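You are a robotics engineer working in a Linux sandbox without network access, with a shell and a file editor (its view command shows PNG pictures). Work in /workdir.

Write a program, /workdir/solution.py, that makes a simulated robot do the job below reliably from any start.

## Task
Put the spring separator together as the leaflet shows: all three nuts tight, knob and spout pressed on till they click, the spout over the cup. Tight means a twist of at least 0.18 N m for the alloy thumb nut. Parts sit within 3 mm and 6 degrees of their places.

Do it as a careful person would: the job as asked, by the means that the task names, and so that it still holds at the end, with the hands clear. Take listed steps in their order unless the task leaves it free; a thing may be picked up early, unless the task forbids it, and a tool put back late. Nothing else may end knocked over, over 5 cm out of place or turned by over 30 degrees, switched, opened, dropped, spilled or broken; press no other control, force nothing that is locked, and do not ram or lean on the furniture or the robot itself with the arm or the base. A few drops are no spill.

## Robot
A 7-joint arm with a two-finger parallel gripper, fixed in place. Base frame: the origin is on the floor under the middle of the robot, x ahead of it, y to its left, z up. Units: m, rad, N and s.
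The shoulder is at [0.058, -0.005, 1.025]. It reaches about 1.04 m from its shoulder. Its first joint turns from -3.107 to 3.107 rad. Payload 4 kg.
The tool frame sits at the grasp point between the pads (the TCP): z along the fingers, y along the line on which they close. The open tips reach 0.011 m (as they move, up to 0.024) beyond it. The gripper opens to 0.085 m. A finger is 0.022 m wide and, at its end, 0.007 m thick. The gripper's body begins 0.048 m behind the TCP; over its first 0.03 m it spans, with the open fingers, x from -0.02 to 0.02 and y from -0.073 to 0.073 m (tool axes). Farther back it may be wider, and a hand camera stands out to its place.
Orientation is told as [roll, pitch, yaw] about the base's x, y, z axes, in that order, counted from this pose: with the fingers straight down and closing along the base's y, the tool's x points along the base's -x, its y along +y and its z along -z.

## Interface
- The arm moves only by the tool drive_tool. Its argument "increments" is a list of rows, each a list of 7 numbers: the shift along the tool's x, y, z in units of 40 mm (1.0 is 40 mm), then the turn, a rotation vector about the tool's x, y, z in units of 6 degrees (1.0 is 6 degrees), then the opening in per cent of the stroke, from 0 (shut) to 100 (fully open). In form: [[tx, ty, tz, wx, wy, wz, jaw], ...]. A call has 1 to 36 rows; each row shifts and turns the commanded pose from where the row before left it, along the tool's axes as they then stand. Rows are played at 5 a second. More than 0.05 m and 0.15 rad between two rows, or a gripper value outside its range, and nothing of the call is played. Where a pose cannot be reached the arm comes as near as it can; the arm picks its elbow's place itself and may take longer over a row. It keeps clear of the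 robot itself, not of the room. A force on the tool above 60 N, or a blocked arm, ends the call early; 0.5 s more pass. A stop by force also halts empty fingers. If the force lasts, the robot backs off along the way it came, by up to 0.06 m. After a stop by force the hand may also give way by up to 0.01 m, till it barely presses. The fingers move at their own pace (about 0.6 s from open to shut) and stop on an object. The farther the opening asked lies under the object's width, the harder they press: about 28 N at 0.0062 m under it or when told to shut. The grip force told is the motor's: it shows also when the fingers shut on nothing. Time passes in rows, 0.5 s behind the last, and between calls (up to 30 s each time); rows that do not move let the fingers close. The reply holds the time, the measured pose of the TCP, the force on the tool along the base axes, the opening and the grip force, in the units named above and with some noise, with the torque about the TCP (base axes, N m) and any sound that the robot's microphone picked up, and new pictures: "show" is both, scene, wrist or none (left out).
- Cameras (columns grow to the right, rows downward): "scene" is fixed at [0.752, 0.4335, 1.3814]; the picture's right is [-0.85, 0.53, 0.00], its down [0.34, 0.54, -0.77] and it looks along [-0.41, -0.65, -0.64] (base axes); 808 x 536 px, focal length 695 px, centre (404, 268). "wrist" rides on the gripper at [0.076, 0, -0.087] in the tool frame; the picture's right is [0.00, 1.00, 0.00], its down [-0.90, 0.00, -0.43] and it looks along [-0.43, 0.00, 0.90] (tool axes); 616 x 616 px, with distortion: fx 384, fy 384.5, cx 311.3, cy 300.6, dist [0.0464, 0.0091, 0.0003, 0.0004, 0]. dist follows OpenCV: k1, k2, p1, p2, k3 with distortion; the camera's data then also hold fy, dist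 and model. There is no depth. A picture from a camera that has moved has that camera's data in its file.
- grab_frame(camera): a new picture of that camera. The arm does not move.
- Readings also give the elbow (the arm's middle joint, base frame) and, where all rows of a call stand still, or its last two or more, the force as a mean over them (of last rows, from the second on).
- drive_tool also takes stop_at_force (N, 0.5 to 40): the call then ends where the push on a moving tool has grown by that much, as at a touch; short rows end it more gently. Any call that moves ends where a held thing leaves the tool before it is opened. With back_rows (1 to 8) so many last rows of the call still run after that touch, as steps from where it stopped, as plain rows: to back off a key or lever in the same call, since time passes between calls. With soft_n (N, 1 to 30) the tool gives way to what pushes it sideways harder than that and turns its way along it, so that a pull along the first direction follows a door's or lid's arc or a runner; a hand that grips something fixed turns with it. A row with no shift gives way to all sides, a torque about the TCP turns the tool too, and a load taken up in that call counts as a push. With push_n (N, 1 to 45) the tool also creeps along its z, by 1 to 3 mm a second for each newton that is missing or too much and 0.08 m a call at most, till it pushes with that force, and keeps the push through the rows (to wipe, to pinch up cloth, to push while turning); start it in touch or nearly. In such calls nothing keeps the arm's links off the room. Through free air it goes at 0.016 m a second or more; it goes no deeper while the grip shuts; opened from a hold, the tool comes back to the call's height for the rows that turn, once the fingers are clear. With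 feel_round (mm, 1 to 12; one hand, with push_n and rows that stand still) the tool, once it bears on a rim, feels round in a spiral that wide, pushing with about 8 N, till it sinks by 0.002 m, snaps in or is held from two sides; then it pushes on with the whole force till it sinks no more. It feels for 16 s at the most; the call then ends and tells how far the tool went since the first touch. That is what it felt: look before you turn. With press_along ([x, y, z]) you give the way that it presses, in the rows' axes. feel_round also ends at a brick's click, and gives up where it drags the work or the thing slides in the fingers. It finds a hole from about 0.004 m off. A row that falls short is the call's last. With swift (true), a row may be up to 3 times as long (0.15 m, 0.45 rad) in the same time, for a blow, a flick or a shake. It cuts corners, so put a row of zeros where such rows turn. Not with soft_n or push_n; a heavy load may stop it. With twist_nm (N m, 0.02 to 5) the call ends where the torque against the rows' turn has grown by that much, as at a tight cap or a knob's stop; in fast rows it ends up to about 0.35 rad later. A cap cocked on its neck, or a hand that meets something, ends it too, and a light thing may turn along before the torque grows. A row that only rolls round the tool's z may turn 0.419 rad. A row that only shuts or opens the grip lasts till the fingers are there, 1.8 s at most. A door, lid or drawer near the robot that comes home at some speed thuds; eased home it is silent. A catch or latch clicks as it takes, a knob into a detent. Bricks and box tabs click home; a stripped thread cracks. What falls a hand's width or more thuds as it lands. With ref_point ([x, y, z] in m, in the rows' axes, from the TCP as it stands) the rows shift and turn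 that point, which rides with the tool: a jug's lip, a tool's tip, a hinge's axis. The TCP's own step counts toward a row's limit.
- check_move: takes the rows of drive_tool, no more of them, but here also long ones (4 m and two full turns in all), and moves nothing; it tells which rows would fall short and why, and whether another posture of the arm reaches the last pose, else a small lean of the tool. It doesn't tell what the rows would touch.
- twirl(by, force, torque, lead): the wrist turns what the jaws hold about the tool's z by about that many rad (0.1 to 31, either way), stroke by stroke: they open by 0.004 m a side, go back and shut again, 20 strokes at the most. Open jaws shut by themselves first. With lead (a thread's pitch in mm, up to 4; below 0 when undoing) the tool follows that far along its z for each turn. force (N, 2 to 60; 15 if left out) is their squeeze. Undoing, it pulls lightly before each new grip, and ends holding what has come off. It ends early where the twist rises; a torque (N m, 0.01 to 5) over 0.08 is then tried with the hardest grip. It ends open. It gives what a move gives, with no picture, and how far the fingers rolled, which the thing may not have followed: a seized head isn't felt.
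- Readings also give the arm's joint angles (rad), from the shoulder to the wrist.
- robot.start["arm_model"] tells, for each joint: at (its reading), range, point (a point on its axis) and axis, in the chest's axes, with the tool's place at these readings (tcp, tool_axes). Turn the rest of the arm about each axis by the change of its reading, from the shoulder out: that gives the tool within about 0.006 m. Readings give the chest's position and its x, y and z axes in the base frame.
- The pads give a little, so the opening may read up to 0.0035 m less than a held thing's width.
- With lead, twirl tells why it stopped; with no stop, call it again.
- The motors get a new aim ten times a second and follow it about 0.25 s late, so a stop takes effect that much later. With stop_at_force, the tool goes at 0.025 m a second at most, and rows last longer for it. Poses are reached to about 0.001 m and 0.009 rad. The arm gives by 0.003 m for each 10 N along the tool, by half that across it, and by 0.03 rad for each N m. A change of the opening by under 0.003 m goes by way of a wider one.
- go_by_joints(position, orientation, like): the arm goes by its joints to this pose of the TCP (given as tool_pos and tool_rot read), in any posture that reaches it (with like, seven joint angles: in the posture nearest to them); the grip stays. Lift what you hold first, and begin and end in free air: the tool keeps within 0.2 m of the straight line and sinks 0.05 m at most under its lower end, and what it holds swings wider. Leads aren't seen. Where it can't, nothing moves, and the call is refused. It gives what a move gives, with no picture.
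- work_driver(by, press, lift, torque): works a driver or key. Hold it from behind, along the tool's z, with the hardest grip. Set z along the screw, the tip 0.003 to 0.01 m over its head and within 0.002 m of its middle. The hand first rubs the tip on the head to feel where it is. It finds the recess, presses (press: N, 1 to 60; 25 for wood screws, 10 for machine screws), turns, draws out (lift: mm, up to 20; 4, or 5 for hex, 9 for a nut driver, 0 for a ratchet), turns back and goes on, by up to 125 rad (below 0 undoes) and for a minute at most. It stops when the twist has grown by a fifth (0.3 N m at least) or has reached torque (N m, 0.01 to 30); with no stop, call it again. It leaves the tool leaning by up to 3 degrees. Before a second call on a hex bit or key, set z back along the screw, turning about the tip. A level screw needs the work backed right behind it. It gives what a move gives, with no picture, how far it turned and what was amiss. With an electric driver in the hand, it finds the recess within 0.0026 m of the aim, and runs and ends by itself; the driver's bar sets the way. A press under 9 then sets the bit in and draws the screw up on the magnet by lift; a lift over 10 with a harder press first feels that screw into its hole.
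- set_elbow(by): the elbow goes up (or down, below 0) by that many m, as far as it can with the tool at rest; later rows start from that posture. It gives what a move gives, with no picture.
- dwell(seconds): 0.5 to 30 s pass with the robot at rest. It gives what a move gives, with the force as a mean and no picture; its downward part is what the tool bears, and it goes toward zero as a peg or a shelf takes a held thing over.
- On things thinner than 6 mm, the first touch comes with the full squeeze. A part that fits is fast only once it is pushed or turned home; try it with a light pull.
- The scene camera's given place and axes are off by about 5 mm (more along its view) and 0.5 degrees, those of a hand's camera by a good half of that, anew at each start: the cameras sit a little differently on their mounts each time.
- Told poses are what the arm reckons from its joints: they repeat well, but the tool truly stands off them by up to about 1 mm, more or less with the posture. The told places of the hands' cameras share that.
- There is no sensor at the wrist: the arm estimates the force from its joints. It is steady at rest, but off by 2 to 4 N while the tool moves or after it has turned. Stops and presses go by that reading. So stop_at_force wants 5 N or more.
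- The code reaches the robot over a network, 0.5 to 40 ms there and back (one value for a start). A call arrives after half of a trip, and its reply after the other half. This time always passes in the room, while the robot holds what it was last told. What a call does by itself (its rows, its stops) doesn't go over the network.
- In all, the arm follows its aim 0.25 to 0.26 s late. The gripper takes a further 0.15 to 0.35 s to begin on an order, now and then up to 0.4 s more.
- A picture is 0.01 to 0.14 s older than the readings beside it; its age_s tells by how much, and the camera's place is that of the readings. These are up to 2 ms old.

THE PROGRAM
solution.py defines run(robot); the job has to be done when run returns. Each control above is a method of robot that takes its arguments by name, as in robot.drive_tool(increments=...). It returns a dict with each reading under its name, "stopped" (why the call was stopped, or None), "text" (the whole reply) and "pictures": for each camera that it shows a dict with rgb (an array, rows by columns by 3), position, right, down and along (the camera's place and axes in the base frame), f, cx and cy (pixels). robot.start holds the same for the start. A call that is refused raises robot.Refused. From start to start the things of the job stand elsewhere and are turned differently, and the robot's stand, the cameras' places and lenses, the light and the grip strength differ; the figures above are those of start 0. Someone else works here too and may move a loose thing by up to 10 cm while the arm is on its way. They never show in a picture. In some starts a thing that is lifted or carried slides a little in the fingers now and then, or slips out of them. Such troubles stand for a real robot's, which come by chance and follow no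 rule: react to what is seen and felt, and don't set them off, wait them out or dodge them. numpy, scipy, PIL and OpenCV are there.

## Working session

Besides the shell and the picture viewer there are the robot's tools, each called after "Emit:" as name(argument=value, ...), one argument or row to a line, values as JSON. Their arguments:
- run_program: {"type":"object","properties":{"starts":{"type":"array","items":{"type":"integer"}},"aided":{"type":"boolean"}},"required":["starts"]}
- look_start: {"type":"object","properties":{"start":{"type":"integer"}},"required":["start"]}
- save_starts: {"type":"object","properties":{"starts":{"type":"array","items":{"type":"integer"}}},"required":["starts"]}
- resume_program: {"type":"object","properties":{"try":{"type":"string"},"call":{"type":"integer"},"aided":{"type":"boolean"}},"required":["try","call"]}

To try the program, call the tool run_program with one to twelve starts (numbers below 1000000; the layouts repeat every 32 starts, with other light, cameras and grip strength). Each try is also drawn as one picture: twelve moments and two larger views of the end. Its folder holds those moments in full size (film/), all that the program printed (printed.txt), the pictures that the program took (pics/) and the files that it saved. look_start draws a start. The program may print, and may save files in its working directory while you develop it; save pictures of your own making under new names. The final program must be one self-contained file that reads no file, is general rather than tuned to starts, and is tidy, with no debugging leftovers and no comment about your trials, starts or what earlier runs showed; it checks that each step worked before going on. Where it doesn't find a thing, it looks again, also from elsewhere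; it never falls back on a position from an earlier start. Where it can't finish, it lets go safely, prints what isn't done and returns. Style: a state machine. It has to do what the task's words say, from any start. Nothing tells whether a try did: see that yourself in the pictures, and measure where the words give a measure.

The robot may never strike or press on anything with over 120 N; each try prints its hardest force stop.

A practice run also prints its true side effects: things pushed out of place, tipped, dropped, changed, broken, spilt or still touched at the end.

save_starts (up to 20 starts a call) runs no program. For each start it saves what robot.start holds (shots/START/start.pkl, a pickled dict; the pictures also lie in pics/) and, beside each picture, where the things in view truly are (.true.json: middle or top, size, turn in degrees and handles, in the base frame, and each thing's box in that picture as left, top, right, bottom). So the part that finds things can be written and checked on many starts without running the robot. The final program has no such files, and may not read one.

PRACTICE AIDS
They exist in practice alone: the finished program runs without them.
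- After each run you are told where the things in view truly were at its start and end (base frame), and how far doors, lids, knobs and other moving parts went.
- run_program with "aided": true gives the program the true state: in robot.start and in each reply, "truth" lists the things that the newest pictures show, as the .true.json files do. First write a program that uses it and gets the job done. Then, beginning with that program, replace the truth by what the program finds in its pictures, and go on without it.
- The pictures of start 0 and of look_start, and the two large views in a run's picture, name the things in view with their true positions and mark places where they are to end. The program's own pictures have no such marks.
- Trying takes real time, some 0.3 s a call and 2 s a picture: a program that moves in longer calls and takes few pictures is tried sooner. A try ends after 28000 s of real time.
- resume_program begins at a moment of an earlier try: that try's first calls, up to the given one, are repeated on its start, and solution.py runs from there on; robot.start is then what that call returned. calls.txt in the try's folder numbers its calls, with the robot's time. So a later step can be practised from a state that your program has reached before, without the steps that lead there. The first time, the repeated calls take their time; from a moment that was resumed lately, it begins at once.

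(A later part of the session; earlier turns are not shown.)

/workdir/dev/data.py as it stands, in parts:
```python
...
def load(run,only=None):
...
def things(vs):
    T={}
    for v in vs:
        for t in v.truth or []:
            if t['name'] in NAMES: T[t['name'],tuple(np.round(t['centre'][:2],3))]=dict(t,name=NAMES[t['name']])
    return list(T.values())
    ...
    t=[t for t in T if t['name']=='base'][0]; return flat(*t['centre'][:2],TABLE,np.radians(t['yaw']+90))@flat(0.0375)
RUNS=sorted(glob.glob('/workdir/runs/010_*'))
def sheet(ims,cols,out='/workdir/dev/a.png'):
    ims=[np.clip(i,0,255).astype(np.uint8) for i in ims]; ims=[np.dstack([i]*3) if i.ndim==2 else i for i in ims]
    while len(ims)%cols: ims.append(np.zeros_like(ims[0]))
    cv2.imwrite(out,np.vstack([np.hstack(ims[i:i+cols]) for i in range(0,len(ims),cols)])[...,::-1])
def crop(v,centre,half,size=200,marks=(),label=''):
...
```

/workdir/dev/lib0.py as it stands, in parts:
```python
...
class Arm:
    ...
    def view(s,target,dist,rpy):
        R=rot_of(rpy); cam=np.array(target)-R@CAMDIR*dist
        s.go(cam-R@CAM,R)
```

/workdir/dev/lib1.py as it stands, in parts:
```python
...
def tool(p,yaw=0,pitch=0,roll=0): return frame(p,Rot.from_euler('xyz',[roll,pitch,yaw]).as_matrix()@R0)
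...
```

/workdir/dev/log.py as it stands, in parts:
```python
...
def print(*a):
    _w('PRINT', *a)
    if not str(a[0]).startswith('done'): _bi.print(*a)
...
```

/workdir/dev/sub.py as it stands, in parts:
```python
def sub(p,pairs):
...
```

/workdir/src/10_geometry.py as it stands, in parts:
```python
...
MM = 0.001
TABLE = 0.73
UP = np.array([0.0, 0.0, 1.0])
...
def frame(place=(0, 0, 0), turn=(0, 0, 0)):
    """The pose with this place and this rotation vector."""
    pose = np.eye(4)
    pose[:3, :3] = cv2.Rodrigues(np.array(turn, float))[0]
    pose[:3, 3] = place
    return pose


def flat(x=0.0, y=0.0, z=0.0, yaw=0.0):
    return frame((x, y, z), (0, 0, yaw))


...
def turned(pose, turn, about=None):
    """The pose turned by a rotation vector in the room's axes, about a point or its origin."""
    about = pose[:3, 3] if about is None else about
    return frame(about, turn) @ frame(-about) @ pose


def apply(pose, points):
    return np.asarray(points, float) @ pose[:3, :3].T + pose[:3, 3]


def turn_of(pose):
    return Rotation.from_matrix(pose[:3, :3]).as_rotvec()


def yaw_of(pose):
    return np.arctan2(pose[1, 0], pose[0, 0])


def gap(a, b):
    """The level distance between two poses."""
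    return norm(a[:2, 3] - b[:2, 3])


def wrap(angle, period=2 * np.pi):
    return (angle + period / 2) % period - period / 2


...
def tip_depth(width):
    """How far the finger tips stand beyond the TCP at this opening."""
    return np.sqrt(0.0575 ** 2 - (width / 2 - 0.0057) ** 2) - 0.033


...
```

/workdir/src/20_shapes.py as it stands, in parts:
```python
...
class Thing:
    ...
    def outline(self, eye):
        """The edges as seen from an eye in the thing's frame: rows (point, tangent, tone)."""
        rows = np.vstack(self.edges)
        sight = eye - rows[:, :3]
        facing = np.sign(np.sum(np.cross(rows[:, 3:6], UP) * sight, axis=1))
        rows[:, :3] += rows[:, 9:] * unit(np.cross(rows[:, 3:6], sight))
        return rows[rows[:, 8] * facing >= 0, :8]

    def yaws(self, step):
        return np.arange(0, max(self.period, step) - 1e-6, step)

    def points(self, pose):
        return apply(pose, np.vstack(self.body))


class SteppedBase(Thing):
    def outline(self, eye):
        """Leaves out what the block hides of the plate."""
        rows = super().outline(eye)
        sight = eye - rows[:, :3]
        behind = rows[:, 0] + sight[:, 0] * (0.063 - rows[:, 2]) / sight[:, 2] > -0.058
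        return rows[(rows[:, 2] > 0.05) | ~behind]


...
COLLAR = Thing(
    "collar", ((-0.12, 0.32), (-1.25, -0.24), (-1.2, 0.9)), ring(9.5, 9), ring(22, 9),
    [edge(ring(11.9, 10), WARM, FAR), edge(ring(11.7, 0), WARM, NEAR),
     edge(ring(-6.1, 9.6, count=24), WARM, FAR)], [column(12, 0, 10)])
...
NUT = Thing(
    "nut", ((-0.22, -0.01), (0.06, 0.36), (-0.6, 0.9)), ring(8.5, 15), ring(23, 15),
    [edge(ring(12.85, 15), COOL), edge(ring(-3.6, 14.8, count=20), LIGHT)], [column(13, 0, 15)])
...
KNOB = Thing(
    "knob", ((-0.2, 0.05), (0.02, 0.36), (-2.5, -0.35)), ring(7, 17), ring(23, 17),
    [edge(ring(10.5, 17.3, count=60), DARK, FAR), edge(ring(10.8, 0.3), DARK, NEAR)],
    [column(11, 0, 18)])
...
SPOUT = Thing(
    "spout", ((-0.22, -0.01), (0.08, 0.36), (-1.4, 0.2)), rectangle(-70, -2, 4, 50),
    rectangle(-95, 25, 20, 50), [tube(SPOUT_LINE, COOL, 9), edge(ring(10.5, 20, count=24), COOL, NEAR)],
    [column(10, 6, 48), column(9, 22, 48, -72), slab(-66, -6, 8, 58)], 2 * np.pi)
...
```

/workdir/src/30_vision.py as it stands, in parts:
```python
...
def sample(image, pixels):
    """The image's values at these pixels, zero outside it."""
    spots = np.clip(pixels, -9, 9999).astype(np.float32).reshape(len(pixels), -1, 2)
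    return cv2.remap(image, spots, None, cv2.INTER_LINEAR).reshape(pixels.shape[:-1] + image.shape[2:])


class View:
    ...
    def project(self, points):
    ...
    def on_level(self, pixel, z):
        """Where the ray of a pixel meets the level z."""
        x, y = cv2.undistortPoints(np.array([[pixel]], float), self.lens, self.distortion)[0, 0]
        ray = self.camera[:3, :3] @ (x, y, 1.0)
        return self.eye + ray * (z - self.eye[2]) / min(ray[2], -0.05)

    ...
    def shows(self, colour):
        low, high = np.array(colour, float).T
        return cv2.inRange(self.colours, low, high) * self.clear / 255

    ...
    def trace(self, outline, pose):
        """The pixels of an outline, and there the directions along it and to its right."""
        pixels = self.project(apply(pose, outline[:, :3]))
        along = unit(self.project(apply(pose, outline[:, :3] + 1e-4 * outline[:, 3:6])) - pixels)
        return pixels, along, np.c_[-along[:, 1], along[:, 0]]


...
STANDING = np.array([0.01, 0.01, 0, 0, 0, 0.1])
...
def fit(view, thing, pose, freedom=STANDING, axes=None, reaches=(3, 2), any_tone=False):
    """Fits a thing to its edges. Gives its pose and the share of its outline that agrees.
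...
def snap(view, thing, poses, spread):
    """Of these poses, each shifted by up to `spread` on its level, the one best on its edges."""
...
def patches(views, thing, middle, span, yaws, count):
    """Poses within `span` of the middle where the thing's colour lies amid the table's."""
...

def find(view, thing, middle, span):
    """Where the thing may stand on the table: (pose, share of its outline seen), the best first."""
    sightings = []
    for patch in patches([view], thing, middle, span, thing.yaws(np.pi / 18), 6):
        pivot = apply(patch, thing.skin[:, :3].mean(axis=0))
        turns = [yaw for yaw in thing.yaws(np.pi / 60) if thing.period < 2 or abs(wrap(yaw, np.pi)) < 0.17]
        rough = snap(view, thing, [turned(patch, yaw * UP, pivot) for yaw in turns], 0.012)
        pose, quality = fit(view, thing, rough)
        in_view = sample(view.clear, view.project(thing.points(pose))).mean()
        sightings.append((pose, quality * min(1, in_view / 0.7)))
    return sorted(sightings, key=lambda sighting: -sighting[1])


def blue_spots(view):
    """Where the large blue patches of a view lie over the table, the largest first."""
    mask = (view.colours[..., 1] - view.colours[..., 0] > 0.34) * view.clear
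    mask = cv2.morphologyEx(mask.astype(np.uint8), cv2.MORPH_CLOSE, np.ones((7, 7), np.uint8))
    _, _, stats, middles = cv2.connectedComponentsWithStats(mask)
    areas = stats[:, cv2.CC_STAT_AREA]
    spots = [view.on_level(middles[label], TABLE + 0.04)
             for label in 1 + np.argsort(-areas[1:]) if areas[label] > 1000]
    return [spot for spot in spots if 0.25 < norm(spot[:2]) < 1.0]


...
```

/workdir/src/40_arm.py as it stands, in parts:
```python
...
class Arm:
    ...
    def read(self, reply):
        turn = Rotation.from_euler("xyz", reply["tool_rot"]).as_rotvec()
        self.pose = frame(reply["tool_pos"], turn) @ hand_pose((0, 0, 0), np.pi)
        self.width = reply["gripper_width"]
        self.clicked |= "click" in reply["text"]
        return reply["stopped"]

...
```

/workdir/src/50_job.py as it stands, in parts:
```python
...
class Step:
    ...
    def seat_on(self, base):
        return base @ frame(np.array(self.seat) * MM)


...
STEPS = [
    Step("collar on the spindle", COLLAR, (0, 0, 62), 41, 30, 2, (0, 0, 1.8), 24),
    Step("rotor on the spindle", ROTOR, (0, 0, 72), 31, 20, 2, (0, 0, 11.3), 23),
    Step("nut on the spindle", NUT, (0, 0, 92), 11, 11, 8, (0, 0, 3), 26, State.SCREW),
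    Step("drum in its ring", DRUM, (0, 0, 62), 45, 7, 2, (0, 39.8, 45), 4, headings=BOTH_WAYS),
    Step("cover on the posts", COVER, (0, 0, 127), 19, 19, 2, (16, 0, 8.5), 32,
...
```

```bash
cd /workdir && awk '/== grasp drum/,/== locate cover/' runs/012_start1/trace.txt | sed -E 's/ q \[[^]]*\]//' | cut -c1-200 | tail -n +6; awk '/== carry cover/,/== release cover/' runs/012_start1/trace.txt | sed -E 's/ q \[[^]]*\]//' | cut -c1-200 | tail -n +4
```

```text
109 LOOK 25 real 207 [0.445, 0.468, 0.762] yaw 177.0 tilt 0 z [0.73, 0.795] in tool [ 0.4 39.2 37.3]
   FIT grasp drum q 0.86 d(tool) [0.1  0.09 0.  ] deg [0. 0. 0.]
110 drive incr=2 t 158.4 [0.4109, 0.4872, 0.7993] [-0.002, 0.005, -2.092] F [1.2, 0.7, 1.6] w 0.0044 32  
111 LOOK 26 real 209 [0.445, 0.467, 0.763] yaw 176.0 tilt 0 z [0.73, 0.795] in tool [-0.7 39.7 36.2]
   FIT grasp drum q 0.91 d(tool) [-0.37  0.24 -0.  ] deg [-0.  0.  0.]
   FIT follow_part drum q 0.95 d(tool) [-0.12 -0.1  -0.5 ] deg [0.05 0.11 0.  ]
112 drive incr=5 t 160.0 [0.4103, 0.4863, 0.8294] [-0.002, 0.005, -2.092] F [3.2, 1.8, -1.5] w 0.0044 31  
== carry drum in its ring call 112
113 drive incr=6 t 161.7 [0.41, 0.4865, 0.9996] [0.0, 0.002, -2.094] F [2.0, -1.6, 1.0] w 0.0044 31  
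114 drive incr=9 t 164.1 [0.5564, 0.2667, 0.9988] [-0.002, 0.009, -2.355] F [1.0, 0.3, -0.1] w 0.0044 32  
115 drive incr=4 t 165.4 [0.557, 0.2675, 0.9178] [-0.004, 0.009, -2.353] F [1.5, 0.6, 0.0] w 0.0044 31  
116 LOOK 27 real 219 [0.585, 0.239, 0.881] yaw 161.0 tilt 0 z [0.848, 0.914] in tool [-0.8 40.1 36.6]
   FIT follow_part drum q 0.89 d(tool) [-0.11 -0.36 -0.5 ] deg [0.3 0.1 0. ]
   FIT carry base q 0.87 d(tool) [ 0.29 -0.21  0.  ] deg [-0.    0.    0.03]
== insert drum in its ring call 116
117 drive incr=3 t 166.6 [0.5569, 0.2672, 0.9095] [-0.004, 0.009, -2.353] F [0.8, 1.2, -0.9] w 0.0044 31  
118 drive incr=10 stop=6 t 169.2 [0.5569, 0.2674, 0.8697] [-0.004, 0.007, -2.353] F [1.0, -0.6, -0.7] w 0.0044 32  
119 drive incr=1 t 169.9 [0.5567, 0.2679, 0.8704] [-0.004, 0.009, -2.353] F [1.4, -0.4, -1.0] w 0.0044 32  
120 drive incr=6 stop=6 t 171.8 [0.557, 0.2691, 0.8636] [0.0, 0.004, -2.354] F [-1.2, 0.0, 1.2] w 0.004 31 stopped in row 6: the force on the tool changed by as much as was asked; the commanded pose n
121 drive incr=6 push=8 feel=2 t 188.9 [0.556, 0.2695, 0.8636] [0.005, 0.009, -2.339] F [0.4, -1.3, 10.2] w 0.004 31  {'the tool went since the first touch': [-0.0011, 0.0004, 0.0]}
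122 drive incr=2 t 189.8 [0.5561, 0.2697, 0.8636] [0.004, 0.007, -2.351] F [0.8, -1.8, 7.3] w 0.004 31  
123 drive incr=3 stop=6 t 191.2 [0.5561, 0.2699, 0.8637] [0.007, 0.005, -2.351] F [0.6, -1.6, 1.5] w 0.004 31 stopped in row 3: the force on the tool changed by as much as was asked; the commanded pos
124 drive incr=6 push=8 feel=3 t 208.4 [0.5563, 0.2692, 0.8636] [0.001, 0.01, -2.334] F [1.1, 1.4, 7.3] w 0.004 31  {'the tool went since the first touch': [0.0005, -0.0008, 0.0]}
125 drive incr=2 t 209.3 [0.5561, 0.2685, 0.8636] [0.002, 0.011, -2.349] F [0.1, 0.9, 5.1] w 0.004 31  
126 drive incr=3 stop=6 t 210.7 [0.556, 0.2681, 0.8637] [0.0, 0.012, -2.349] F [0.9, 0.7, 0.7] w 0.004 31 stopped in row 3: the force on the tool changed by as much as was asked; the commanded pose no
127 drive incr=6 push=8 feel=4 t 228.0 [0.5593, 0.2702, 0.8629] [0.0, -0.005, -2.388] F [-5.4, -3.2, 8.8] w 0.004 31  {'the tool went since the first touch': [0.0032, 0.0025, -0.0009]}
128 drive incr=2 t 228.9 [0.5593, 0.2709, 0.8626] [0.004, -0.009, -2.389] F [-3.2, -3.0, 5.4] w 0.004 31  
129 drive incr=3 t 230.1 [0.5593, 0.271, 0.8626] [0.006, -0.009, -2.388] F [-3.0, -3.1, 5.3] w 0.004 31  
130 drive incr=2 t 231.0 [0.5573, 0.2694, 0.8627] [-0.005, 0.002, -2.349] F [-0.7, 1.2, 0.8] w 0.004 31  
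131 drive incr=2 stop=6 t 231.9 [0.5574, 0.2695, 0.8626] [-0.005, 0.0, -2.349] F [-1.0, -0.3, 7.7] w 0.004 31  
   OVER SEAT 1.2 False
== release drum in its ring call 131
132 drive incr=2 t 233.7 [0.5572, 0.2693, 0.8625] [-0.005, -0.002, -2.349] F [-0.2, 0.2, 0.3] w 0.014 0  
133 drive incr=5 t 235.2 [0.5575, 0.2695, 0.8889] [-0.009, 0.007, -2.347] F [0.1, -0.9, -0.3] w 0.014 0  
134 drive incr=3 t 236.3 [0.5574, 0.2694, 0.8886] [-0.009, 0.005, -2.348] F [0.0, -1.3, -0.1] w 0.014 0  
135 drive incr=2 t 237.3 [0.5578, 0.2683, 0.8922] [0.0, 0.004, -2.347] F [-0.1, -1.1, 0.4] w 0.014 0  
== inspect drum in its ring call 135
136 drive incr=3 t 238.4 [0.557, 0.2677, 0.9324] [0.0, 0.004, -2.347] F [-0.7, 0.6, 0.1] w 0.014 0  
137 LOOK 28 real 351 [0.585, 0.241, 0.824] yaw 164.0 tilt 0 z [0.792, 0.857] in tool [  0.1  38.7 108.4]
   FIT inspect drum q 0.63 d(tool) [ 0.55 -0.43 -0.07] deg [-0. -0.  0.]
PRINT done: drum in its ring
== locate cover on the posts call 137
152 drive incr=3 t 259.7 [0.6005, 0.24, 0.9198] [0.002, 0.005, -3.131] F [0.5, 0.3, -2.0] w 0.032 34  
153 LOOK 32 real 379 [0.585, 0.24, 0.9] yaw -90.0 tilt 0 z [0.887, 0.912] in tool [-15.6  -0.2  19.7]
   FIT follow_part cover q 0.90 d(tool) [ 0.1  -0.06 -0.34] deg [-0.22  0.05 -0.1 ]
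   FIT carry base q 1.00 d(tool) [-0.37 -0.33 -0.  ] deg [-0.  -0.   0.1]
== insert cover on the posts call 153
154 drive incr=3 t 261.0 [0.6006, 0.2397, 0.9119] [0.002, 0.005, -3.131] F [-1.9, 0.4, -1.6] w 0.032 34  
155 drive incr=1 stop=6 t 261.7 [0.6009, 0.24, 0.9102] [0.002, 0.005, -3.131] F [0.1, -0.6, -1.0] w 0.032 34  
156 drive incr=1 t 262.6 [0.6008, 0.2403, 0.9109] [0.002, 0.007, -3.14] F [0.8, -0.3, -1.1] w 0.032 34  
157 drive incr=1 t 263.3 [0.6011, 0.24, 0.91] [-0.003, -0.005, -3.14] F [0.9, -1.2, -2.2] w 0.032 34  
158 drive incr=1 t 264.1 [0.6012, 0.2399, 0.9095] [0.004, 0.007, -3.131] F [0.3, -1.7, -3.2] w 0.032 34  
159 drive incr=1 t 264.8 [0.6013, 0.2395, 0.9105] [-0.002, -0.003, -3.138] F [0.7, -0.9, -2.3] w 0.032 34  
160 drive incr=1 t 265.5 [0.6019, 0.2404, 0.9105] [0.0, 0.0, -3.136] F [0.1, -1.0, -1.4] w 0.032 34  
161 drive incr=1 t 266.3 [0.6008, 0.2399, 0.9098] [0.0, 0.0, -3.136] F [0.6, -1.1, -1.2] w 0.032 34  
162 drive incr=1 t 267.0 [0.6017, 0.2396, 0.9105] [0.0, 0.0, -3.138] F [-0.4, -1.1, -1.2] w 0.032 35  
163 drive incr=12 stop=6 t 270.1 [0.6021, 0.2395, 0.8943] [0.0, 0.0, -3.136] F [-0.2, 1.4, -3.4] w 0.032 35 stopped in row 12: the force on the tool changed by as much as was asked; the commanded pose
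164 drive incr=6 push=8 feel=2 t 287.4 [0.5998, 0.24, 0.8883] [0.0, 0.014, 3.131] F [3.0, 1.8, 2.8] w 0.032 34  {'the tool went since the first touch': [-0.0021, 0.0, -0.0017]}
165 drive incr=2 t 288.4 [0.5997, 0.2399, 0.8883] [0.0, 0.014, 3.129] F [4.0, 2.6, -0.1] w 0.032 35  
166 drive incr=3 t 289.5 [0.5997, 0.2399, 0.8883] [0.0, 0.014, 3.129] F [4.0, 2.6, -0.2] w 0.032 35  
167 drive incr=2 t 290.4 [0.6001, 0.2399, 0.8883] [-0.002, -0.002, 3.14] F [1.6, 2.9, -2.2] w 0.032 35  
168 drive incr=1 stop=6 t 291.1 [0.6001, 0.2399, 0.8883] [-0.002, -0.002, 3.14] F [1.0, 2.5, 2.7] w 0.032 34  
   OVER SEAT -0.9 False
== release cover on the posts call 168
```

```bash
cd /workdir && cat > dev/t9.py <<'E'
exec(open('/workdir/dev/data.py').read())
ims=[]
for r in sys.argv[1:]:
    vs=load('/workdir/runs/'+r,lambda i,l:1<=i<=4); T=things(vs); t=[t for t in T if t['name']=='spout'][0]
    P=flat(*t['centre'][:2],TABLE,np.radians(t['yaw']+90))@flat(0.036)
    out=[]
    for v in vs:
        vis=sample(v.clear,v.project(SPOUT.points(P))).mean()
        if vis<0.3: continue
        pa=patches([v],SPOUT,v.on_level(v.lens[:2,2],TABLE),0.4,SPOUT.yaws(np.pi/18),6)
        f=find(v,SPOUT,v.on_level(v.lens[:2,2],TABLE),0.4)
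        p,q=fit(v,SPOUT,P)
        col=sample(v.colours,v.project(apply(P,SPOUT.skin[:,:3])))
        print(r,v.i,'vis %.2f'%vis,'qtrue %.2f'%q,'skin %.2f'%sample(v.shows(SPOUT.colour),v.project(apply(P,SPOUT.skin[:,:3]))).mean(),np.median(col,0).round(2),[(round(gap(a,P)*1000),round(np.degrees(wrap(yaw_of(a)-yaw_of(P)))),round(float(b),2)) for a,b in f if gap(a,P)<0.1])
        ims.append(crop(v,apply(P,(-0.02,0,0.03)),0.09,300,[(v.trace(v.outline(SPOUT,P),P)[0],(255,0,0))],r+str(v.i)))
sheet(ims,4)
E
python dev/t9.py 012_start13 012_start26
```

```text
012_start13 3 vis 1.00 qtrue 0.88 skin 1.00 [-0.08  0.18 -0.6 ] [(71, -180, 0.88), (71, -180, 0.87), (90, -84, 0.37), (90, -84, 0.37)]
012_start26 3 vis 1.00 qtrue 0.94 skin 1.00 [-0.1  0.2 -0.5] [(72, -179, 0.76), (72, -179, 0.76)]
```

View /workdir/dev/a.png

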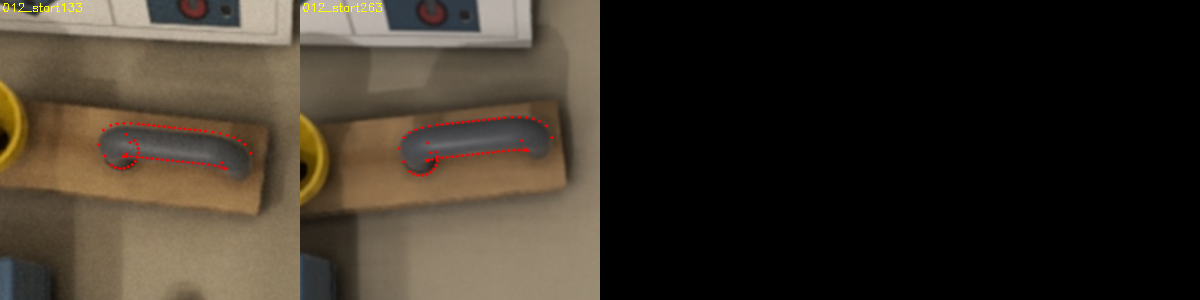

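```bash
cd /workdir && awk '/== locate spout/,/did not reach/' runs/012_start26/trace.txt | grep -v LOOK | sed -E 's/ F \[[^]]*\]//' | cut -c1-230 | head -32; grep -c "out of reach" runs/012_start*/trace.txt | tr '\n' ' '; python - <<'E'
import pickle
s=pickle.load(open('/workdir/shots/0/start.pkl','rb'))
m=s['arm_model']; print([ (j['range']) for j in m['joints']] if 'joints' in m else m)
print(s["joints allow a turn about the tool's z of"] if "joints allow a turn about the tool's z of" in s else s.keys())
E
```

```text
== locate spout in the cover call 303
PRINT locate: the spout is not to be seen
== recover spout in the cover call 303
304 drive incr=2 t 393.7 [0.434, -0.177, 0.838] [0.003, 0.295, -2.874] w 0.0312 0 q [-0.9, 0.7, 0.1]  
305 drive incr=5 t 395.2 [0.434, -0.1773, 0.8685] [0.003, 0.295, -2.874] w 0.0312 0 q [-1.0, 0.7, 0.2]  
== survey spout in the cover call 305
306 drive incr=4 t 396.6 [0.4333, -0.1771, 0.9554] [0.0, 0.295, -2.878] w 0.0852 0 q [-1.3, 0.5, 0.3]  
307 drive incr=16 t 400.3 [0.5039, -0.0289, 1.0707] [-0.202, 0.218, 2.334] w 0.0852 0 q [-1.0, 0.3, -1.0]  
309 drive incr=7 t 402.2 [0.6412, -0.1749, 1.0622] [-0.224, 0.394, 2.318] w 0.0852 0 q [-0.8, 0.5, -0.9]  
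311 drive incr=11 t 405.0 [0.4161, -0.3731, 1.0594] [0.012, 0.449, 2.36] w 0.0852 0 q [-0.9, 0.4, -0.3]  
313 drive incr=7 t 406.9 [0.26, -0.2364, 1.0653] [0.031, 0.304, 2.363] w 0.0852 0 q [-0.7, -0.3, 0.5]  
315 drive incr=27 t 412.9 [0.5312, -0.1406, 0.9603] [-0.005, 0.002, 0.452] w 0.0852 0 q [-1.7, -0.8, -1.7]  
317 drive incr=13 t 416.0 [0.5741, -0.1575, 0.9597] [0.007, 0.002, 1.949] w 0.0852 0 q [-2.1, -0.7, -0.4]  
319 drive incr=17 t 420.0 [0.5365, -0.248, 0.9598] [0.005, -0.002, -2.726] w 0.0852 0 q [-1.7, -1.0, 1.6]  
321 drive incr=13 t 423.1 [0.4939, -0.23, 0.9604] [0.001, -0.003, -1.236] w 0.0852 0 q [-1.9, -0.7, 3.0]  
   BASE [ 548.02 -208.86] deg -44.97 leaflet (array([ 763.23, -400.1 ]), -136) [('funnel', [585.0, -327.0])]
== locate spout in the cover call 322
PRINT locate: the spout is not to be seen
== recover spout in the cover call 322
323 drive incr=2 t 428.2 [0.4939, -0.23, 0.9603] [0.0, -0.003, -1.236] w 0.0852 0 q [-1.9, -0.7, 3.0]  
324 drive incr=5 t 429.7 [0.4945, -0.2298, 0.9903] [0.001, -0.003, -1.236] w 0.0852 0 q [-1.9, -0.7, 3.0]  
== survey spout in the cover call 324
325 drive incr=32 t 436.6 [0.4442, -0.0014, 1.0712] [-0.217, 0.209, 2.335] w 0.0852 0 q [-0.9, -1.0, 0.4]  
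327 drive incr=7 t 438.6 [0.581, -0.1438, 1.0632] [-0.236, 0.387, 2.315] w 0.0852 0 q [-1.3, -1.3, 0.4]  
329 drive incr=12 t 441.6 [0.361, -0.3353, 1.0592] [0.026, 0.449, 2.369] w 0.0852 0 q [-1.2, -1.1, 1.1]  
331 drive incr=7 t 443.5 [0.206, -0.1978, 1.0648] [0.049, 0.295, 2.365] w 0.0852 0 q [-0.6, -0.7, 1.3]  
333 drive incr=28 t 449.6 [0.5308, -0.1412, 0.9595] [-0.002, 0.0, 0.452] w 0.0852 0 q [-1.4, -1.1, -1.5]  
335 drive incr=13 t 452.8 [0.5742, -0.1577, 0.9598] [0.004, 0.003, 1.955] w 0.0852 0 q [-1.7, -1.0, -0.2]  
337 drive incr=17 t 456.8 [0.5369, -0.2479, 0.9604] [0.004, -0.002, -2.734] w 0.0852 0 q [-1.7, -1.0, 1.6]  
339 drive incr=13 t 459.9 [0.4942, -0.2304, 0.9598] [0.0, 0.0, -1.231] w 0.0852 0 q [-1.9, -0.7, 3.0]  
   BASE [ 548.02 -208.86] deg -44.97 leaflet (array([ 763.23, -400.1 ]), -136) [('funnel', [585.0, -326.0]), ('spout', [538.0, -384.0])]
== locate spout in the cover call 340
runs/012_start0/trace.txt:0 runs/012_start1/trace.txt:0 runs/012_start12/trace.txt:0 runs/012_start13/trace.txt:0 runs/012_start18/trace.txt:0 runs/012_start22/trace.txt:0 runs/012_start26/trace.txt:21 runs/012_start29/trace.txt:0 runs/012_start30/trace.txt:0 runs/012_start4/trace.txt:0 runs/012_start7/trace.txt:0 runs/012_start9/trace.txt:0 {'at': [-0.34907, 0.40701, -1.07495, 1.51931, 0.35936, 1.4296, 2.39878], 'range': [[-3.05433, 3.05433], [-2.19911, 2.19911], [-3.05433, 3.05433], [0.03491, 2.53073], [-3.05433, 3.05433], [-2.04204, 2.04204], [-3.05433, 3.05433]], 'point': [[0.06, 0.0, -0.1284], [0.0582, -0.0051, 0.0], [0.1342, -0.0395, 0.1932], [0.2087, -0.0634, 0.3886], [0.3569, 0.0807, 0.3615], [0.4341, 0.1518, 0.3466], [0.434, 0.1519, 0.1791]], 'axis': [[0.0, 0.0, 1.0], [0.342, 0.9397, 0.0], [-0.372, 0.1354, -0.9183], [-0.5964, 0.7232, 0.3482], [-0.7295, -0.6693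, 0.1408], [-0.6761, 0.7368, 0.0001], [0.0001, 0.0, 1.0]], 'slides': [False, False, False, False, False, False, False], 'tcp': [0.4339, 0.1519, 0.0371], 'tool_axes': [[-1.0, 0.0003, 0.0001], [0.0003, 1.0, 0.0], [-0.0001, 0.0, -1.0]]}
dict_keys(['stopped', 'text', 'time_s', 'tool_pos', 'tool_rot', 'force', 'moment', 'gripper_width', 'finger_force', 'joint angles', 'elbow', 'chest position', 'chest axes', 'pictures', 'arm_model'])
```

```bash
cd /workdir && grep -h -i -E "twirl|twist" runs/00[4-8]*/printed.txt runs/00[4-8]*/*.txt | sort -u | cut -c1-620 | head -20
```

```text
67 142.4 s twirl
68 214.6 s twirl
69 252.9 s twirl
stopped: the twist at the wrist rose to the torque asked for 56.28281211853027
twirl 142.4 [0.5847, 0.2403, 0.8515] [0.0, -0.007, 0.347] F [3.4, 0.1, -0.3] M [0.26, 0.3, -0.24] w 0.038 0.1 q7 -2.827  {'mean force': [3.49, -0.07, -0.01], 'fingers rolled': 16.93, 'strokes': 6}
twirl 214.6 [0.5845, 0.2406, 0.8494] [-0.009, 0.0, 0.339] F [2.3, -0.9, 0.2] M [0.29, 0.22, -0.42] w 0.038 0.1 q7 -2.847  {'mean force': [2.24, -0.86, -0.15], 'fingers rolled': 15.708, 'strokes': 6}
twirl 252.9 [0.5848, 0.2402, 0.8478] [-0.002, 0.009, 2.391] F [1.4, 1.4, 1.4] M [-0.26, 0.42, -0.19] w 0.038 0.1 q7 -1.073 the twist at the wrist rose to the torque asked for {'mean force': [1.4, 1.51, 1.28], 'fingers rolled': 5.166, 'strokes': 4}
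```

```bash
cd /workdir && cat > dev/t10.py <<'E'
exec(open('/workdir/dev/data.py').read())
from collections import defaultdict
R=defaultdict(list)
FREE=np.array([0,0.0005,0.003,0,0.05,0])
for r in sorted(glob.glob('/workdir/runs/012_*')):
    for v in load(r,lambda i,l:l['tag']=='carry'):
        l=v.log; st=STEPS[l['step']]; tool=v.tool; ax=tool@flat(z=tip_depth(st.width*MM)-0.005)
        row=[]
        for dz,da in ((0,0),(-0.004,0),(0,0.08)):
            P=tool@l['held']; P0=ax@frame((0,0,dz),(0,da,0))@inv(ax)@P
            p,q=fit(v,st.thing,P0,FREE,ax,(9,5,2),any_tone=True)
            d=inv(ax)@p@inv(P)@ax
            row+= [q,d[2,3]*1000,np.degrees(turn_of(d)[1])]
        R[st.label].append(row)
np.set_printoptions(precision=1)
for k,a in R.items():
    a=np.array(a); print(k); 
    for j,n in enumerate(('plain','dz4','tilt')):
        print('  ',n,'q',(a[:,3*j]*100).astype(int),'z',a[:,3*j+1],'a',a[:,3*j+2].round().astype(int))
E
python dev/t10.py
```

```text
collar on the spindle
   plain q [100 100 100 100  94 100 100  94 100 100 100 100] z [-0.2 -0.  -0.  -0.3  0.3  0.2 -0.7 -0.7 -0.1 -0.4 -0.  -0.4] a [-2 -2 -2 -2 -3 -8 -2 -3 -2 -2 -2 -1]
   dz4 q [100 100 100 100  94 100 100  94 100 100 100 100] z [-0.3 -0.1 -0.  -0.4  0.1 -0.6 -0.9 -1.  -0.2 -0.6 -0.2 -0.4] a [-2 -2 -2 -2 -3  0 -2 -2 -2 -2 -2 -1]
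   tilt q [100 100 100 100  94 100 100  94 100 100 100 100] z [-0.2 -0.  -0.  -0.3  0.3  0.2 -0.7 -0.7 -0.1 -0.4 -0.  -0.5] a [-2 -2 -2 -2 -3 -8 -2 -2 -2 -2 -2 -1]
rotor on the spindle
   plain q [85 84 88 84 77 77 82 89 82 85 89] z [ 0.3  0.3  0.3 -0.1 -0.1 -0.4 -0.4 -0.2  0.5  0.6  0.2] a [ 0  0  0  0 -1  0  0  0  0  0  0]
   dz4 q [86 83 88 86 79 79 82 89 82 85 86] z [ 0.3  0.2  0.2 -0.1 -0.2 -0.4 -0.4 -0.2  0.5  0.5  0.2] a [ 0  0  0  0 -1  0  0  0  0  0  0]
   tilt q [85 83 88 86 79 76 82 89 82 85 89] z [ 0.3  0.3  0.2 -0.1 -0.1 -0.4 -0.4 -0.2  0.5  0.6  0.2] a [ 0  0  0  0 -1  0  0  0  0  0  0]
nut on the spindle
   plain q [ 90  77 100 100  95  88 100  93  97  95  86] z [-0.5 -0.5 -0.9 -0.5 -0.5 -2.5 -0.5 -0.8 -1.  -0.3 -0.5] a [0 0 0 0 0 1 0 0 0 0 0]
   dz4 q [ 90  75 100 100  95  86 100  93  97  95  88] z [-0.4 -0.5 -0.9 -0.5 -0.5 -2.4 -0.5 -0.8 -1.  -0.3 -0.5] a [0 0 0 0 0 1 0 0 0 0 0]
   tilt q [ 90  77 100 100  95  88 100  93  97  95  86] z [-0.5 -0.5 -0.9 -0.5 -0.5 -2.5 -0.5 -0.8 -1.  -0.3 -0.5] a [0 0 0 0 0 1 0 0 0 0 0]
drum in its ring
   plain q [60 84 65 66 56 81 59 88 48 89 83] z [-1.7 -0.7 -2.2  1.1  0.5 -0.4 -1.7 -0.4 -2.1  0.1  0.3] a [ 1  0  0  0  1  0  0  0 -3  0  0]
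   dz4 q [58 86 63 65 66 83 45 88 40 90 83] z [-1.7 -0.7 -2.1  1.2  0.3 -0.4 -3.  -0.4 -3.2  0.1  0.3] a [ 0  0  0  0  1  0  0  0 -3  0  0]
   tilt q [48 85 65 63 69 81 52 89 50 89 82] z [-1.2 -0.9 -2.2  1.2 -0.4 -0.5 -1.6 -0.5 -7.3  0.1  0.2] a [2 0 0 0 1 0 1 0 5 0 0]
cover on the posts
   plain q [65 89 89 87 86 71 75 79 91 84 85] z [-0.2 -0.3 -0.4  0.3 -0.2 -0.6 -0.5 -0.1 -0.4 -0.  -0.3] a [0 0 0 0 0 0 2 0 0 0 0]
   dz4 q [64 90 88 87 86 72 76 84 91 84 86] z [-0.2 -0.3 -0.4  0.3 -0.1 -0.6 -0.4 -0.1 -0.4 -0.  -0.3] a [0 0 0 0 0 0 2 0 0 0 0]
   tilt q [65 89 89 87 85 73 75 78 92 84 85] z [-0.2 -0.3 -0.4  0.3 -0.2 -0.6 -0.5 -0.1 -0.4 -0.  -0.3] a [0 0 0 0 0 0 2 0 0 0 0]
nut on the left post
   plain q [ 91  81  93 100  93  86 100  95  77  95  93] z [-0.5 -0.9 -0.7 -0.1 -0.6 -1.  -0.6 -0.7 -0.3 -0.2 -0.6] a [ 0  1  0  0 -1  0  0  0 -1 -1  0]
   dz4 q [ 93  81  91 100  93  86 100  95  75  95  93] z [-0.5 -0.9 -0.7 -0.  -0.7 -1.1 -0.6 -0.7 -0.5 -0.3 -0.6] a [ 0  1  0  0  0  0  0  0 -1 -1  0]
   tilt q [ 91  84  93 100  93  88 100  95  77  95  93] z [-0.5 -0.9 -0.7 -0.1 -0.6 -1.  -0.6 -0.7 -0.3 -0.2 -0.6] a [ 0  1  0  0 -1  0  0  0 -1 -1  0]
nut on the right post
   plain q [ 97  97  97 100  95  95 100  97  93  95  97] z [-0.4 -0.9 -0.4 -0.2 -0.6 -0.7 -2.3 -0.  -0.3  0.1 -0.6] a [ 0  0  0 -1  0 -1 -1  0  0 -1  0]
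   dz4 q [ 97  97  97 100  95  95 100  97  95  95  97] z [-0.3 -0.9 -0.4 -0.3 -0.6 -0.7 -2.3 -0.  -0.3  0.1 -0.5] a [ 0  0  0 -1  0  0 -1  0  0 -1  0]
   tilt q [ 97  97  97 100  95  95 100  97  93  95  97] z [-0.4 -0.9 -0.4 -0.2 -0.6 -0.7 -2.3 -0.  -0.3  0.1 -0.6] a [ 0  0  0 -1  0 -1 -1  0  0 -1  0]
cup in its ring
   plain q [ 90  87  88 100  93  92  92  83  90  90  88] z [-0.2 -0.6 -0.4  0.2  0.2  0.1 -0.6 -0.4  0.   0.4  0.1] a [1 2 0 1 1 2 2 2 1 0 1]
   dz4 q [ 90  85  88 100  93  92  92  83  90  90  88] z [-0.2 -0.5 -0.4  0.3  0.3  0.2 -0.5  0.3  0.1  0.5  0.1] a [1 1 0 1 1 1 1 1 1 0 1]
   tilt q [ 92  87  88 100  93  92  92  83  88  90  88] z [-0.2 -0.6 -0.4  0.2  0.2  0.  -0.6 -0.4  0.   0.4  0.1] a [1 2 0 1 1 2 2 2 1 0 1]
knob on its peg
   plain q [ 97 100 100  97  97  96 100 100  97 100  94] z [ 0.3  0.  -0.5  0.3  0.   0.1 -0.3 -0.3  0.1 -0.1  0.2] a [ 1 -1 -1  1  0  0  0  0  1  1  0]
   dz4 q [ 97 100 100  97  97  96 100 100  97 100  97] z [ 0.3 -0.1 -0.6  0.  -0.   0.1 -0.3 -0.4  0.1 -0.1  0.1] a [ 0 -1 -1  1  0  0  0  0  1  1  0]
   tilt q [ 97 100 100  97  97  96 100 100  97 100  94] z [ 0.3  0.  -0.5  0.3  0.   0.2 -0.3 -0.3  0.1 -0.1  0.2] a [ 1 -1 -1  1  0  0  0  0  1  1  0]
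spout in the cover
   plain q [76 74 58 71 57 41 70 72 71] z [ 4.1  1.2 -2.6 -5.2 -6.4 -2.2  5.2 -4.6 -4.9] a [-5  0  2  6  8 -1 -6  6  7]
   dz4 q [83 72 75 77 72 34 79 80 67] z [ 3.9  1.4  2.4 -3.4  1.1 -3.  -3.  -3.3 -3.8] a [-5  0 -5  3 -2  1  4  4  4]
   tilt q [74 72 56 68 66 34 60 67 62] z [ 3.7  0.3 -2.2 -5.  -6.1 -2.5  2.1 -5.  -5. ] a [-2  3  2  7  8 -1 -1  8  8]
funnel in the cover
   plain q [38 95 45 48 47 39 93 38 95] z [ 1.3  0.4  0.6  1.4  1.2  1.7 -0.3  3.   0.2] a [ 0  0  3  1  2  0  0 -5  0]
   dz4 q [95 95 97 97 95 97 93 97 95] z [-0.5  0.4 -1.3 -0.1 -0.6 -0.1 -0.2  0.4  0.2] a [ 0  0  1  0  0  0  0 -1  0]
   tilt q [95 95 50 86 72 47 93 97 95] z [-0.5  0.4  0.5 -0.1  1.2  1.5 -0.3  0.5  0.2] a [ 0  0  3  0  3  2  0 -1  0]
```

```bash
cd /workdir && cat dev/sub.py dev/t_plan.py && python - <<'E'
exec(open('dev/sub.py').read())
sub('src/30_vision.py',[(('def find(view','def blue_spots'),'''def find(view, thing, middle, span):
    """Where the thing may stand on the table: (pose, share of its outline seen), the best first."""
    near = np.arange(-3, 4) * np.pi / 60
    choices = [near, near + np.pi] if thing.period > np.pi else [thing.yaws(np.pi / 60)]
    sightings = []
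    for patch in patches([view], thing, middle, span, thing.yaws(np.pi / 18), 6):
        pivot = apply(patch, thing.skin[:, :3].mean(axis=0))
        for turns in choices:
            rough = snap(view, thing, [turned(patch, yaw * UP, pivot) for yaw in turns], 0.012)
            pose, quality = fit(view, thing, rough)
            in_view = sample(view.clear, view.project(thing.points(pose))).mean()
            sightings.append((pose, quality * min(1, in_view / 0.7)))
    return sorted(sightings, key=lambda sighting: -sighting[1])


''')])
E
grep -n "def blue_spots" -B4 src/30_vision.py
```

```text
def sub(p,pairs):
    p='/workdir/'+p; s=open(p).read()
    for a,b in pairs:
        if isinstance(a,tuple):
            i=s.index(a[0]); j=s.index(a[1],i); s=s[:i]+b+s[j:]
        else:
            assert a in s,a; s=s.replace(a,b)
    open(p,'w').write(s)
from data import *
import json
P={t.name:t for t in (COLLAR,ROTOR,NUT,DRUM,COVER,CUP,KNOB,SPOUT,FUNNEL)}
def world(s):
    T=[dict(t,name=NAMES[t['name']]) for c in('scene','wrist') for t in json.load(open(f'/workdir/shots/{s}/pics/000_{c}.true.json'))['things'] if t['name'] in NAMES]
    T=list({(t['name'],tuple(t['centre'])):t for t in T}.values())
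    j=Job.__new__(Job); j.todo=list(STEPS); j.mounted=[]; j.part=None; j.leaflet=None
    if any(t['name']=='base' for t in T): j.base=base_of(T)
    else:
        k={0:(.548,-.209,-45),2:(.685,.19,0),3:(.635,.24,0),18:(.598,.301,45)}.get(s)
        if k is None:
            d=pickle.load(open(f'/workdir/shots/{s}/start.pkl','rb'))['pictures']['scene']; c=frame(d['position']); c[:3,:3]=np.column_stack([d[a] for a in('right','down','along')])
            p=blue_spots(View(d,c))[0]; y={26:-45,29:45}.get(s,0); k=(*apply(flat(p[0],p[1],0,np.radians(y)),(.03,0,0))[:2],y)
        j.base=flat(k[0],k[1],TABLE,np.radians(k[2]))
    j.loose=[]
    for t in T:
        if t['name']=='leaflet': j.leaflet=flat(*t['centre'][:2],TABLE,np.radians(t['yaw']+90))@flat(-.095)
        if t['name'] in P:
            pose=flat(*t['centre'][:2],TABLE,np.radians(t['yaw']+90))
            if t['name']=='spout': pose=pose@flat(.036); j.holder=pose
            j.loose.append((P[t['name']],pose))
    return j
if __name__=='__main__':
  for s in range(32):
    j=world(s); out=[]; t0=time.time()
    while j.todo:
        st=j.step; j.part=min(j.places_of(st.thing),key=lambda p:gap(p,j.base))
        try:
            g,d=j.plan_grasp(); obs=j.obstacles(); ln=norm(lean_and_twist(g)[0]); c=clearance(g,st.opening,obs); c2=1
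            if d: held=inv(g)@j.part; T=j.best_turn(st.seat_on(j.base),held,obs)[1]@inv(held); c2=clearance(T,st.opening,obs)
            if not d or ln>0.01 or min(c,c2)<0.004: out.append(f"{st.thing.name}{'' if d else '*'} {ln:.2f} {c*1000:.0f}/{min(c2*1000,10):.0f}")
        except Trouble as e: out.append('FAIL '+st.thing.name)
        j.loose=[e for e in j.loose if e[1] is not j.part]; j.mounted.append(j.todo.pop(0))
    print(s,round(time.time()-t0),'s',', '.join(out))
202-            sightings.append((pose, quality * min(1, in_view / 0.7)))
203-    return sorted(sightings, key=lambda sighting: -sighting[1])
204-
205-
206:def blue_spots(view):
```

```bash
cd /workdir && cat > dev/t11.py <<'E'
exec(open('/workdir/dev/data.py').read())
from collections import defaultdict
R=defaultdict(list); N=defaultdict(list); ims=[]
def chk(v,st,P,tone):
    p,q=fit(v,st.thing,P,STANDING/10,reaches=(4,2),any_tone=tone); return q*100,gap(p,P)*1000,np.degrees(wrap(yaw_of(p)-yaw_of(P)))
for r in sorted(glob.glob(f'/workdir/runs/{sys.argv[1]}_*')):
    for v in load(r,lambda i,l:l['tag']=='inspect'):
        l=v.log; st=STEPS[l['step']]; P=l['seat'].copy(); P[2,3]=st.seat_on(l['base'])[2,3]+(0.006 if st.thing is NUT and len(sys.argv)>2 else 0)
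        R[st.label].append(chk(v,st,P,True)+chk(v,st,P,False))
        if r.endswith(('t0','t13')): ims.append(crop(v,st.thing.points(P).mean(0),0.035 if st.thing in(NUT,COLLAR,KNOB) else 0.08,200,[(v.trace(v.outline(st.thing,P),P)[0],(255,0,0))]))
        if l['step']<10:
            s2=STEPS[l['step']+1]; N[s2.label].append(chk(v,s2,s2.seat_on(l['base']),True)+chk(v,s2,s2.seat_on(l['base']),False))
np.set_printoptions(precision=1)
for k,a in R.items():
    a=np.array(a); n=np.array(N[k] or [[0]*6]); print(k)
    for j in (0,3): print('   q',a[:,j].astype(int),'d',a[:,j+1],'yaw',np.abs(a[:,j+2]).max().round(1),'neg',n[:,j].max().astype(int))
sheet(ims,8)
E
python dev/t11.py 012 loose
```

```text
collar on the spindle
   q [76 72 78 74 94 80 72 76 86 78 78] d [0.7 0.5 0.6 0.3 0.4 0.4 0.7 0.7 0.7 0.4 0.5] yaw 0.0 neg 0
   q [ 78  74  72  74 100  76  76  74  86  70  82] d [0.6 0.5 0.7 0.3 0.4 0.4 0.7 0.7 0.8 0.4 0.6] yaw 0.0 neg 0
rotor on the spindle
   q [93 94 95 92 90 91 85 90 93 96 91] d [0.6 0.3 0.9 0.5 0.5 0.3 0.8 0.4 0.5 0.6 0.3] yaw 0.8 neg 32
   q [95 93 95 94 96 96 96 95 95 95 95] d [0.5 0.3 1.  0.3 0.6 0.3 0.8 0.5 0.5 0.5 0.4] yaw 0.4 neg 20
nut on the spindle
   q [100  95 100 100 100 100 100 100 100 100 100] d [0.4 0.2 0.5 0.2 0.1 0.3 0.3 0.3 0.4 0.2 0.7] yaw 0.0 neg 36
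   q [100  96 100 100 100 100 100 100 100 100 100] d [0.4 0.2 0.5 0.2 0.1 0.3 0.3 0.3 0.3 0.2 0.7] yaw 0.0 neg 26
drum in its ring
   q [78 65 75 68 72 78 77 74 79 73 69] d [1.7 0.7 0.6 1.  0.9 0.4 1.3 0.2 1.3 0.6 1.5] yaw 0.0 neg 36
   q [56 50 50 53 61 54 63 64 59 60 59] d [1.7 0.6 0.6 0.9 0.8 0.4 1.3 0.1 1.3 0.6 1.3] yaw 0.0 neg 20
cover on the posts
   q [85 85 89 88 82 82 88 89 86 86 86] d [0.9 0.8 0.2 0.8 0.8 0.4 0.1 0.3 0.2 1.3 0.9] yaw 0.4 neg 36
   q [86 86 88 88 82 88 88 89 86 86 85] d [0.9 0.8 0.2 0.8 0.8 0.4 0.1 0.3 0.2 1.3 0.9] yaw 0.4 neg 21
nut on the left post
   q [ 98  95 100 100 100 100 100  96 100 100 100] d [0.2 0.2 0.2 0.1 0.1 0.1 0.1 0.2 0.3 0.4 0.4] yaw 0.0 neg 23
   q [ 78  61  68 100  66  71 100  93  68  65  65] d [0.2 0.2 0.1 0.1 0.2 0.  0.1 0.2 0.2 0.4 0.4] yaw 0.0 neg 18
nut on the right post
   q [ 98  98  96  96  98  98  96 100  98 100  98] d [0.4 0.5 0.1 0.2 0.3 0.3 0.3 0.2 0.2 0.4 0.4] yaw 0.0 neg 33
   q [ 93  85  93 100  98  98 100 100  96 100  90] d [0.4 0.5 0.1 0.2 0.3 0.2 0.3 0.2 0.2 0.4 0.4] yaw 0.0 neg 20
cup in its ring
   q [86 61 62 61 80 61 63 71 83 85 61] d [0.2 0.7 0.7 0.8 0.3 0.2 0.1 0.9 0.8 1.  0.9] yaw 0.0 neg 18
   q [93 96 88 91 90 90 91 80 90 95 96] d [0.1 0.4 0.5 0.5 0.2 0.5 0.5 0.7 0.6 0.8 0.9] yaw 0.0 neg 13
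knob on its peg
   q [92 82 86 94 80 84 84 90 86 86 86] d [0.1 0.4 0.3 0.4 0.2 0.6 0.1 0.1 0.5 0.4 0.7] yaw 0.0 neg 9
   q [73 71 62 86 56 55 76 61 63 64 65] d [0.1 0.4 0.3 0.5 0.2 0.6 0.2 0.3 0.4 0.3 0.6] yaw 0.0 neg 1
spout in the cover
   q [95 85 89 91 91 28 89 92 86] d [0.9 1.  0.7 1.5 0.2 1.5 0.6 1.7 0.8] yaw 0.8 neg 11
   q [40 34 31 58 38  5 43 44 44] d [2.9 3.4 1.6 2.9 3.4 1.2 2.2 1.9 3.3] yaw 0.8 neg 10
funnel in the cover
   q [44 50 52 51 51 48 54 54 40] d [0.9 1.2 1.2 1.2 1.3 1.5 1.9 2.  1.4] yaw 0.0 neg 13
   q [37 56 55 56 59 57 62 57 41] d [0.8 1.  0.8 0.8 0.8 0.8 1.7 1.9 1.4] yaw 0.0 neg 9
```

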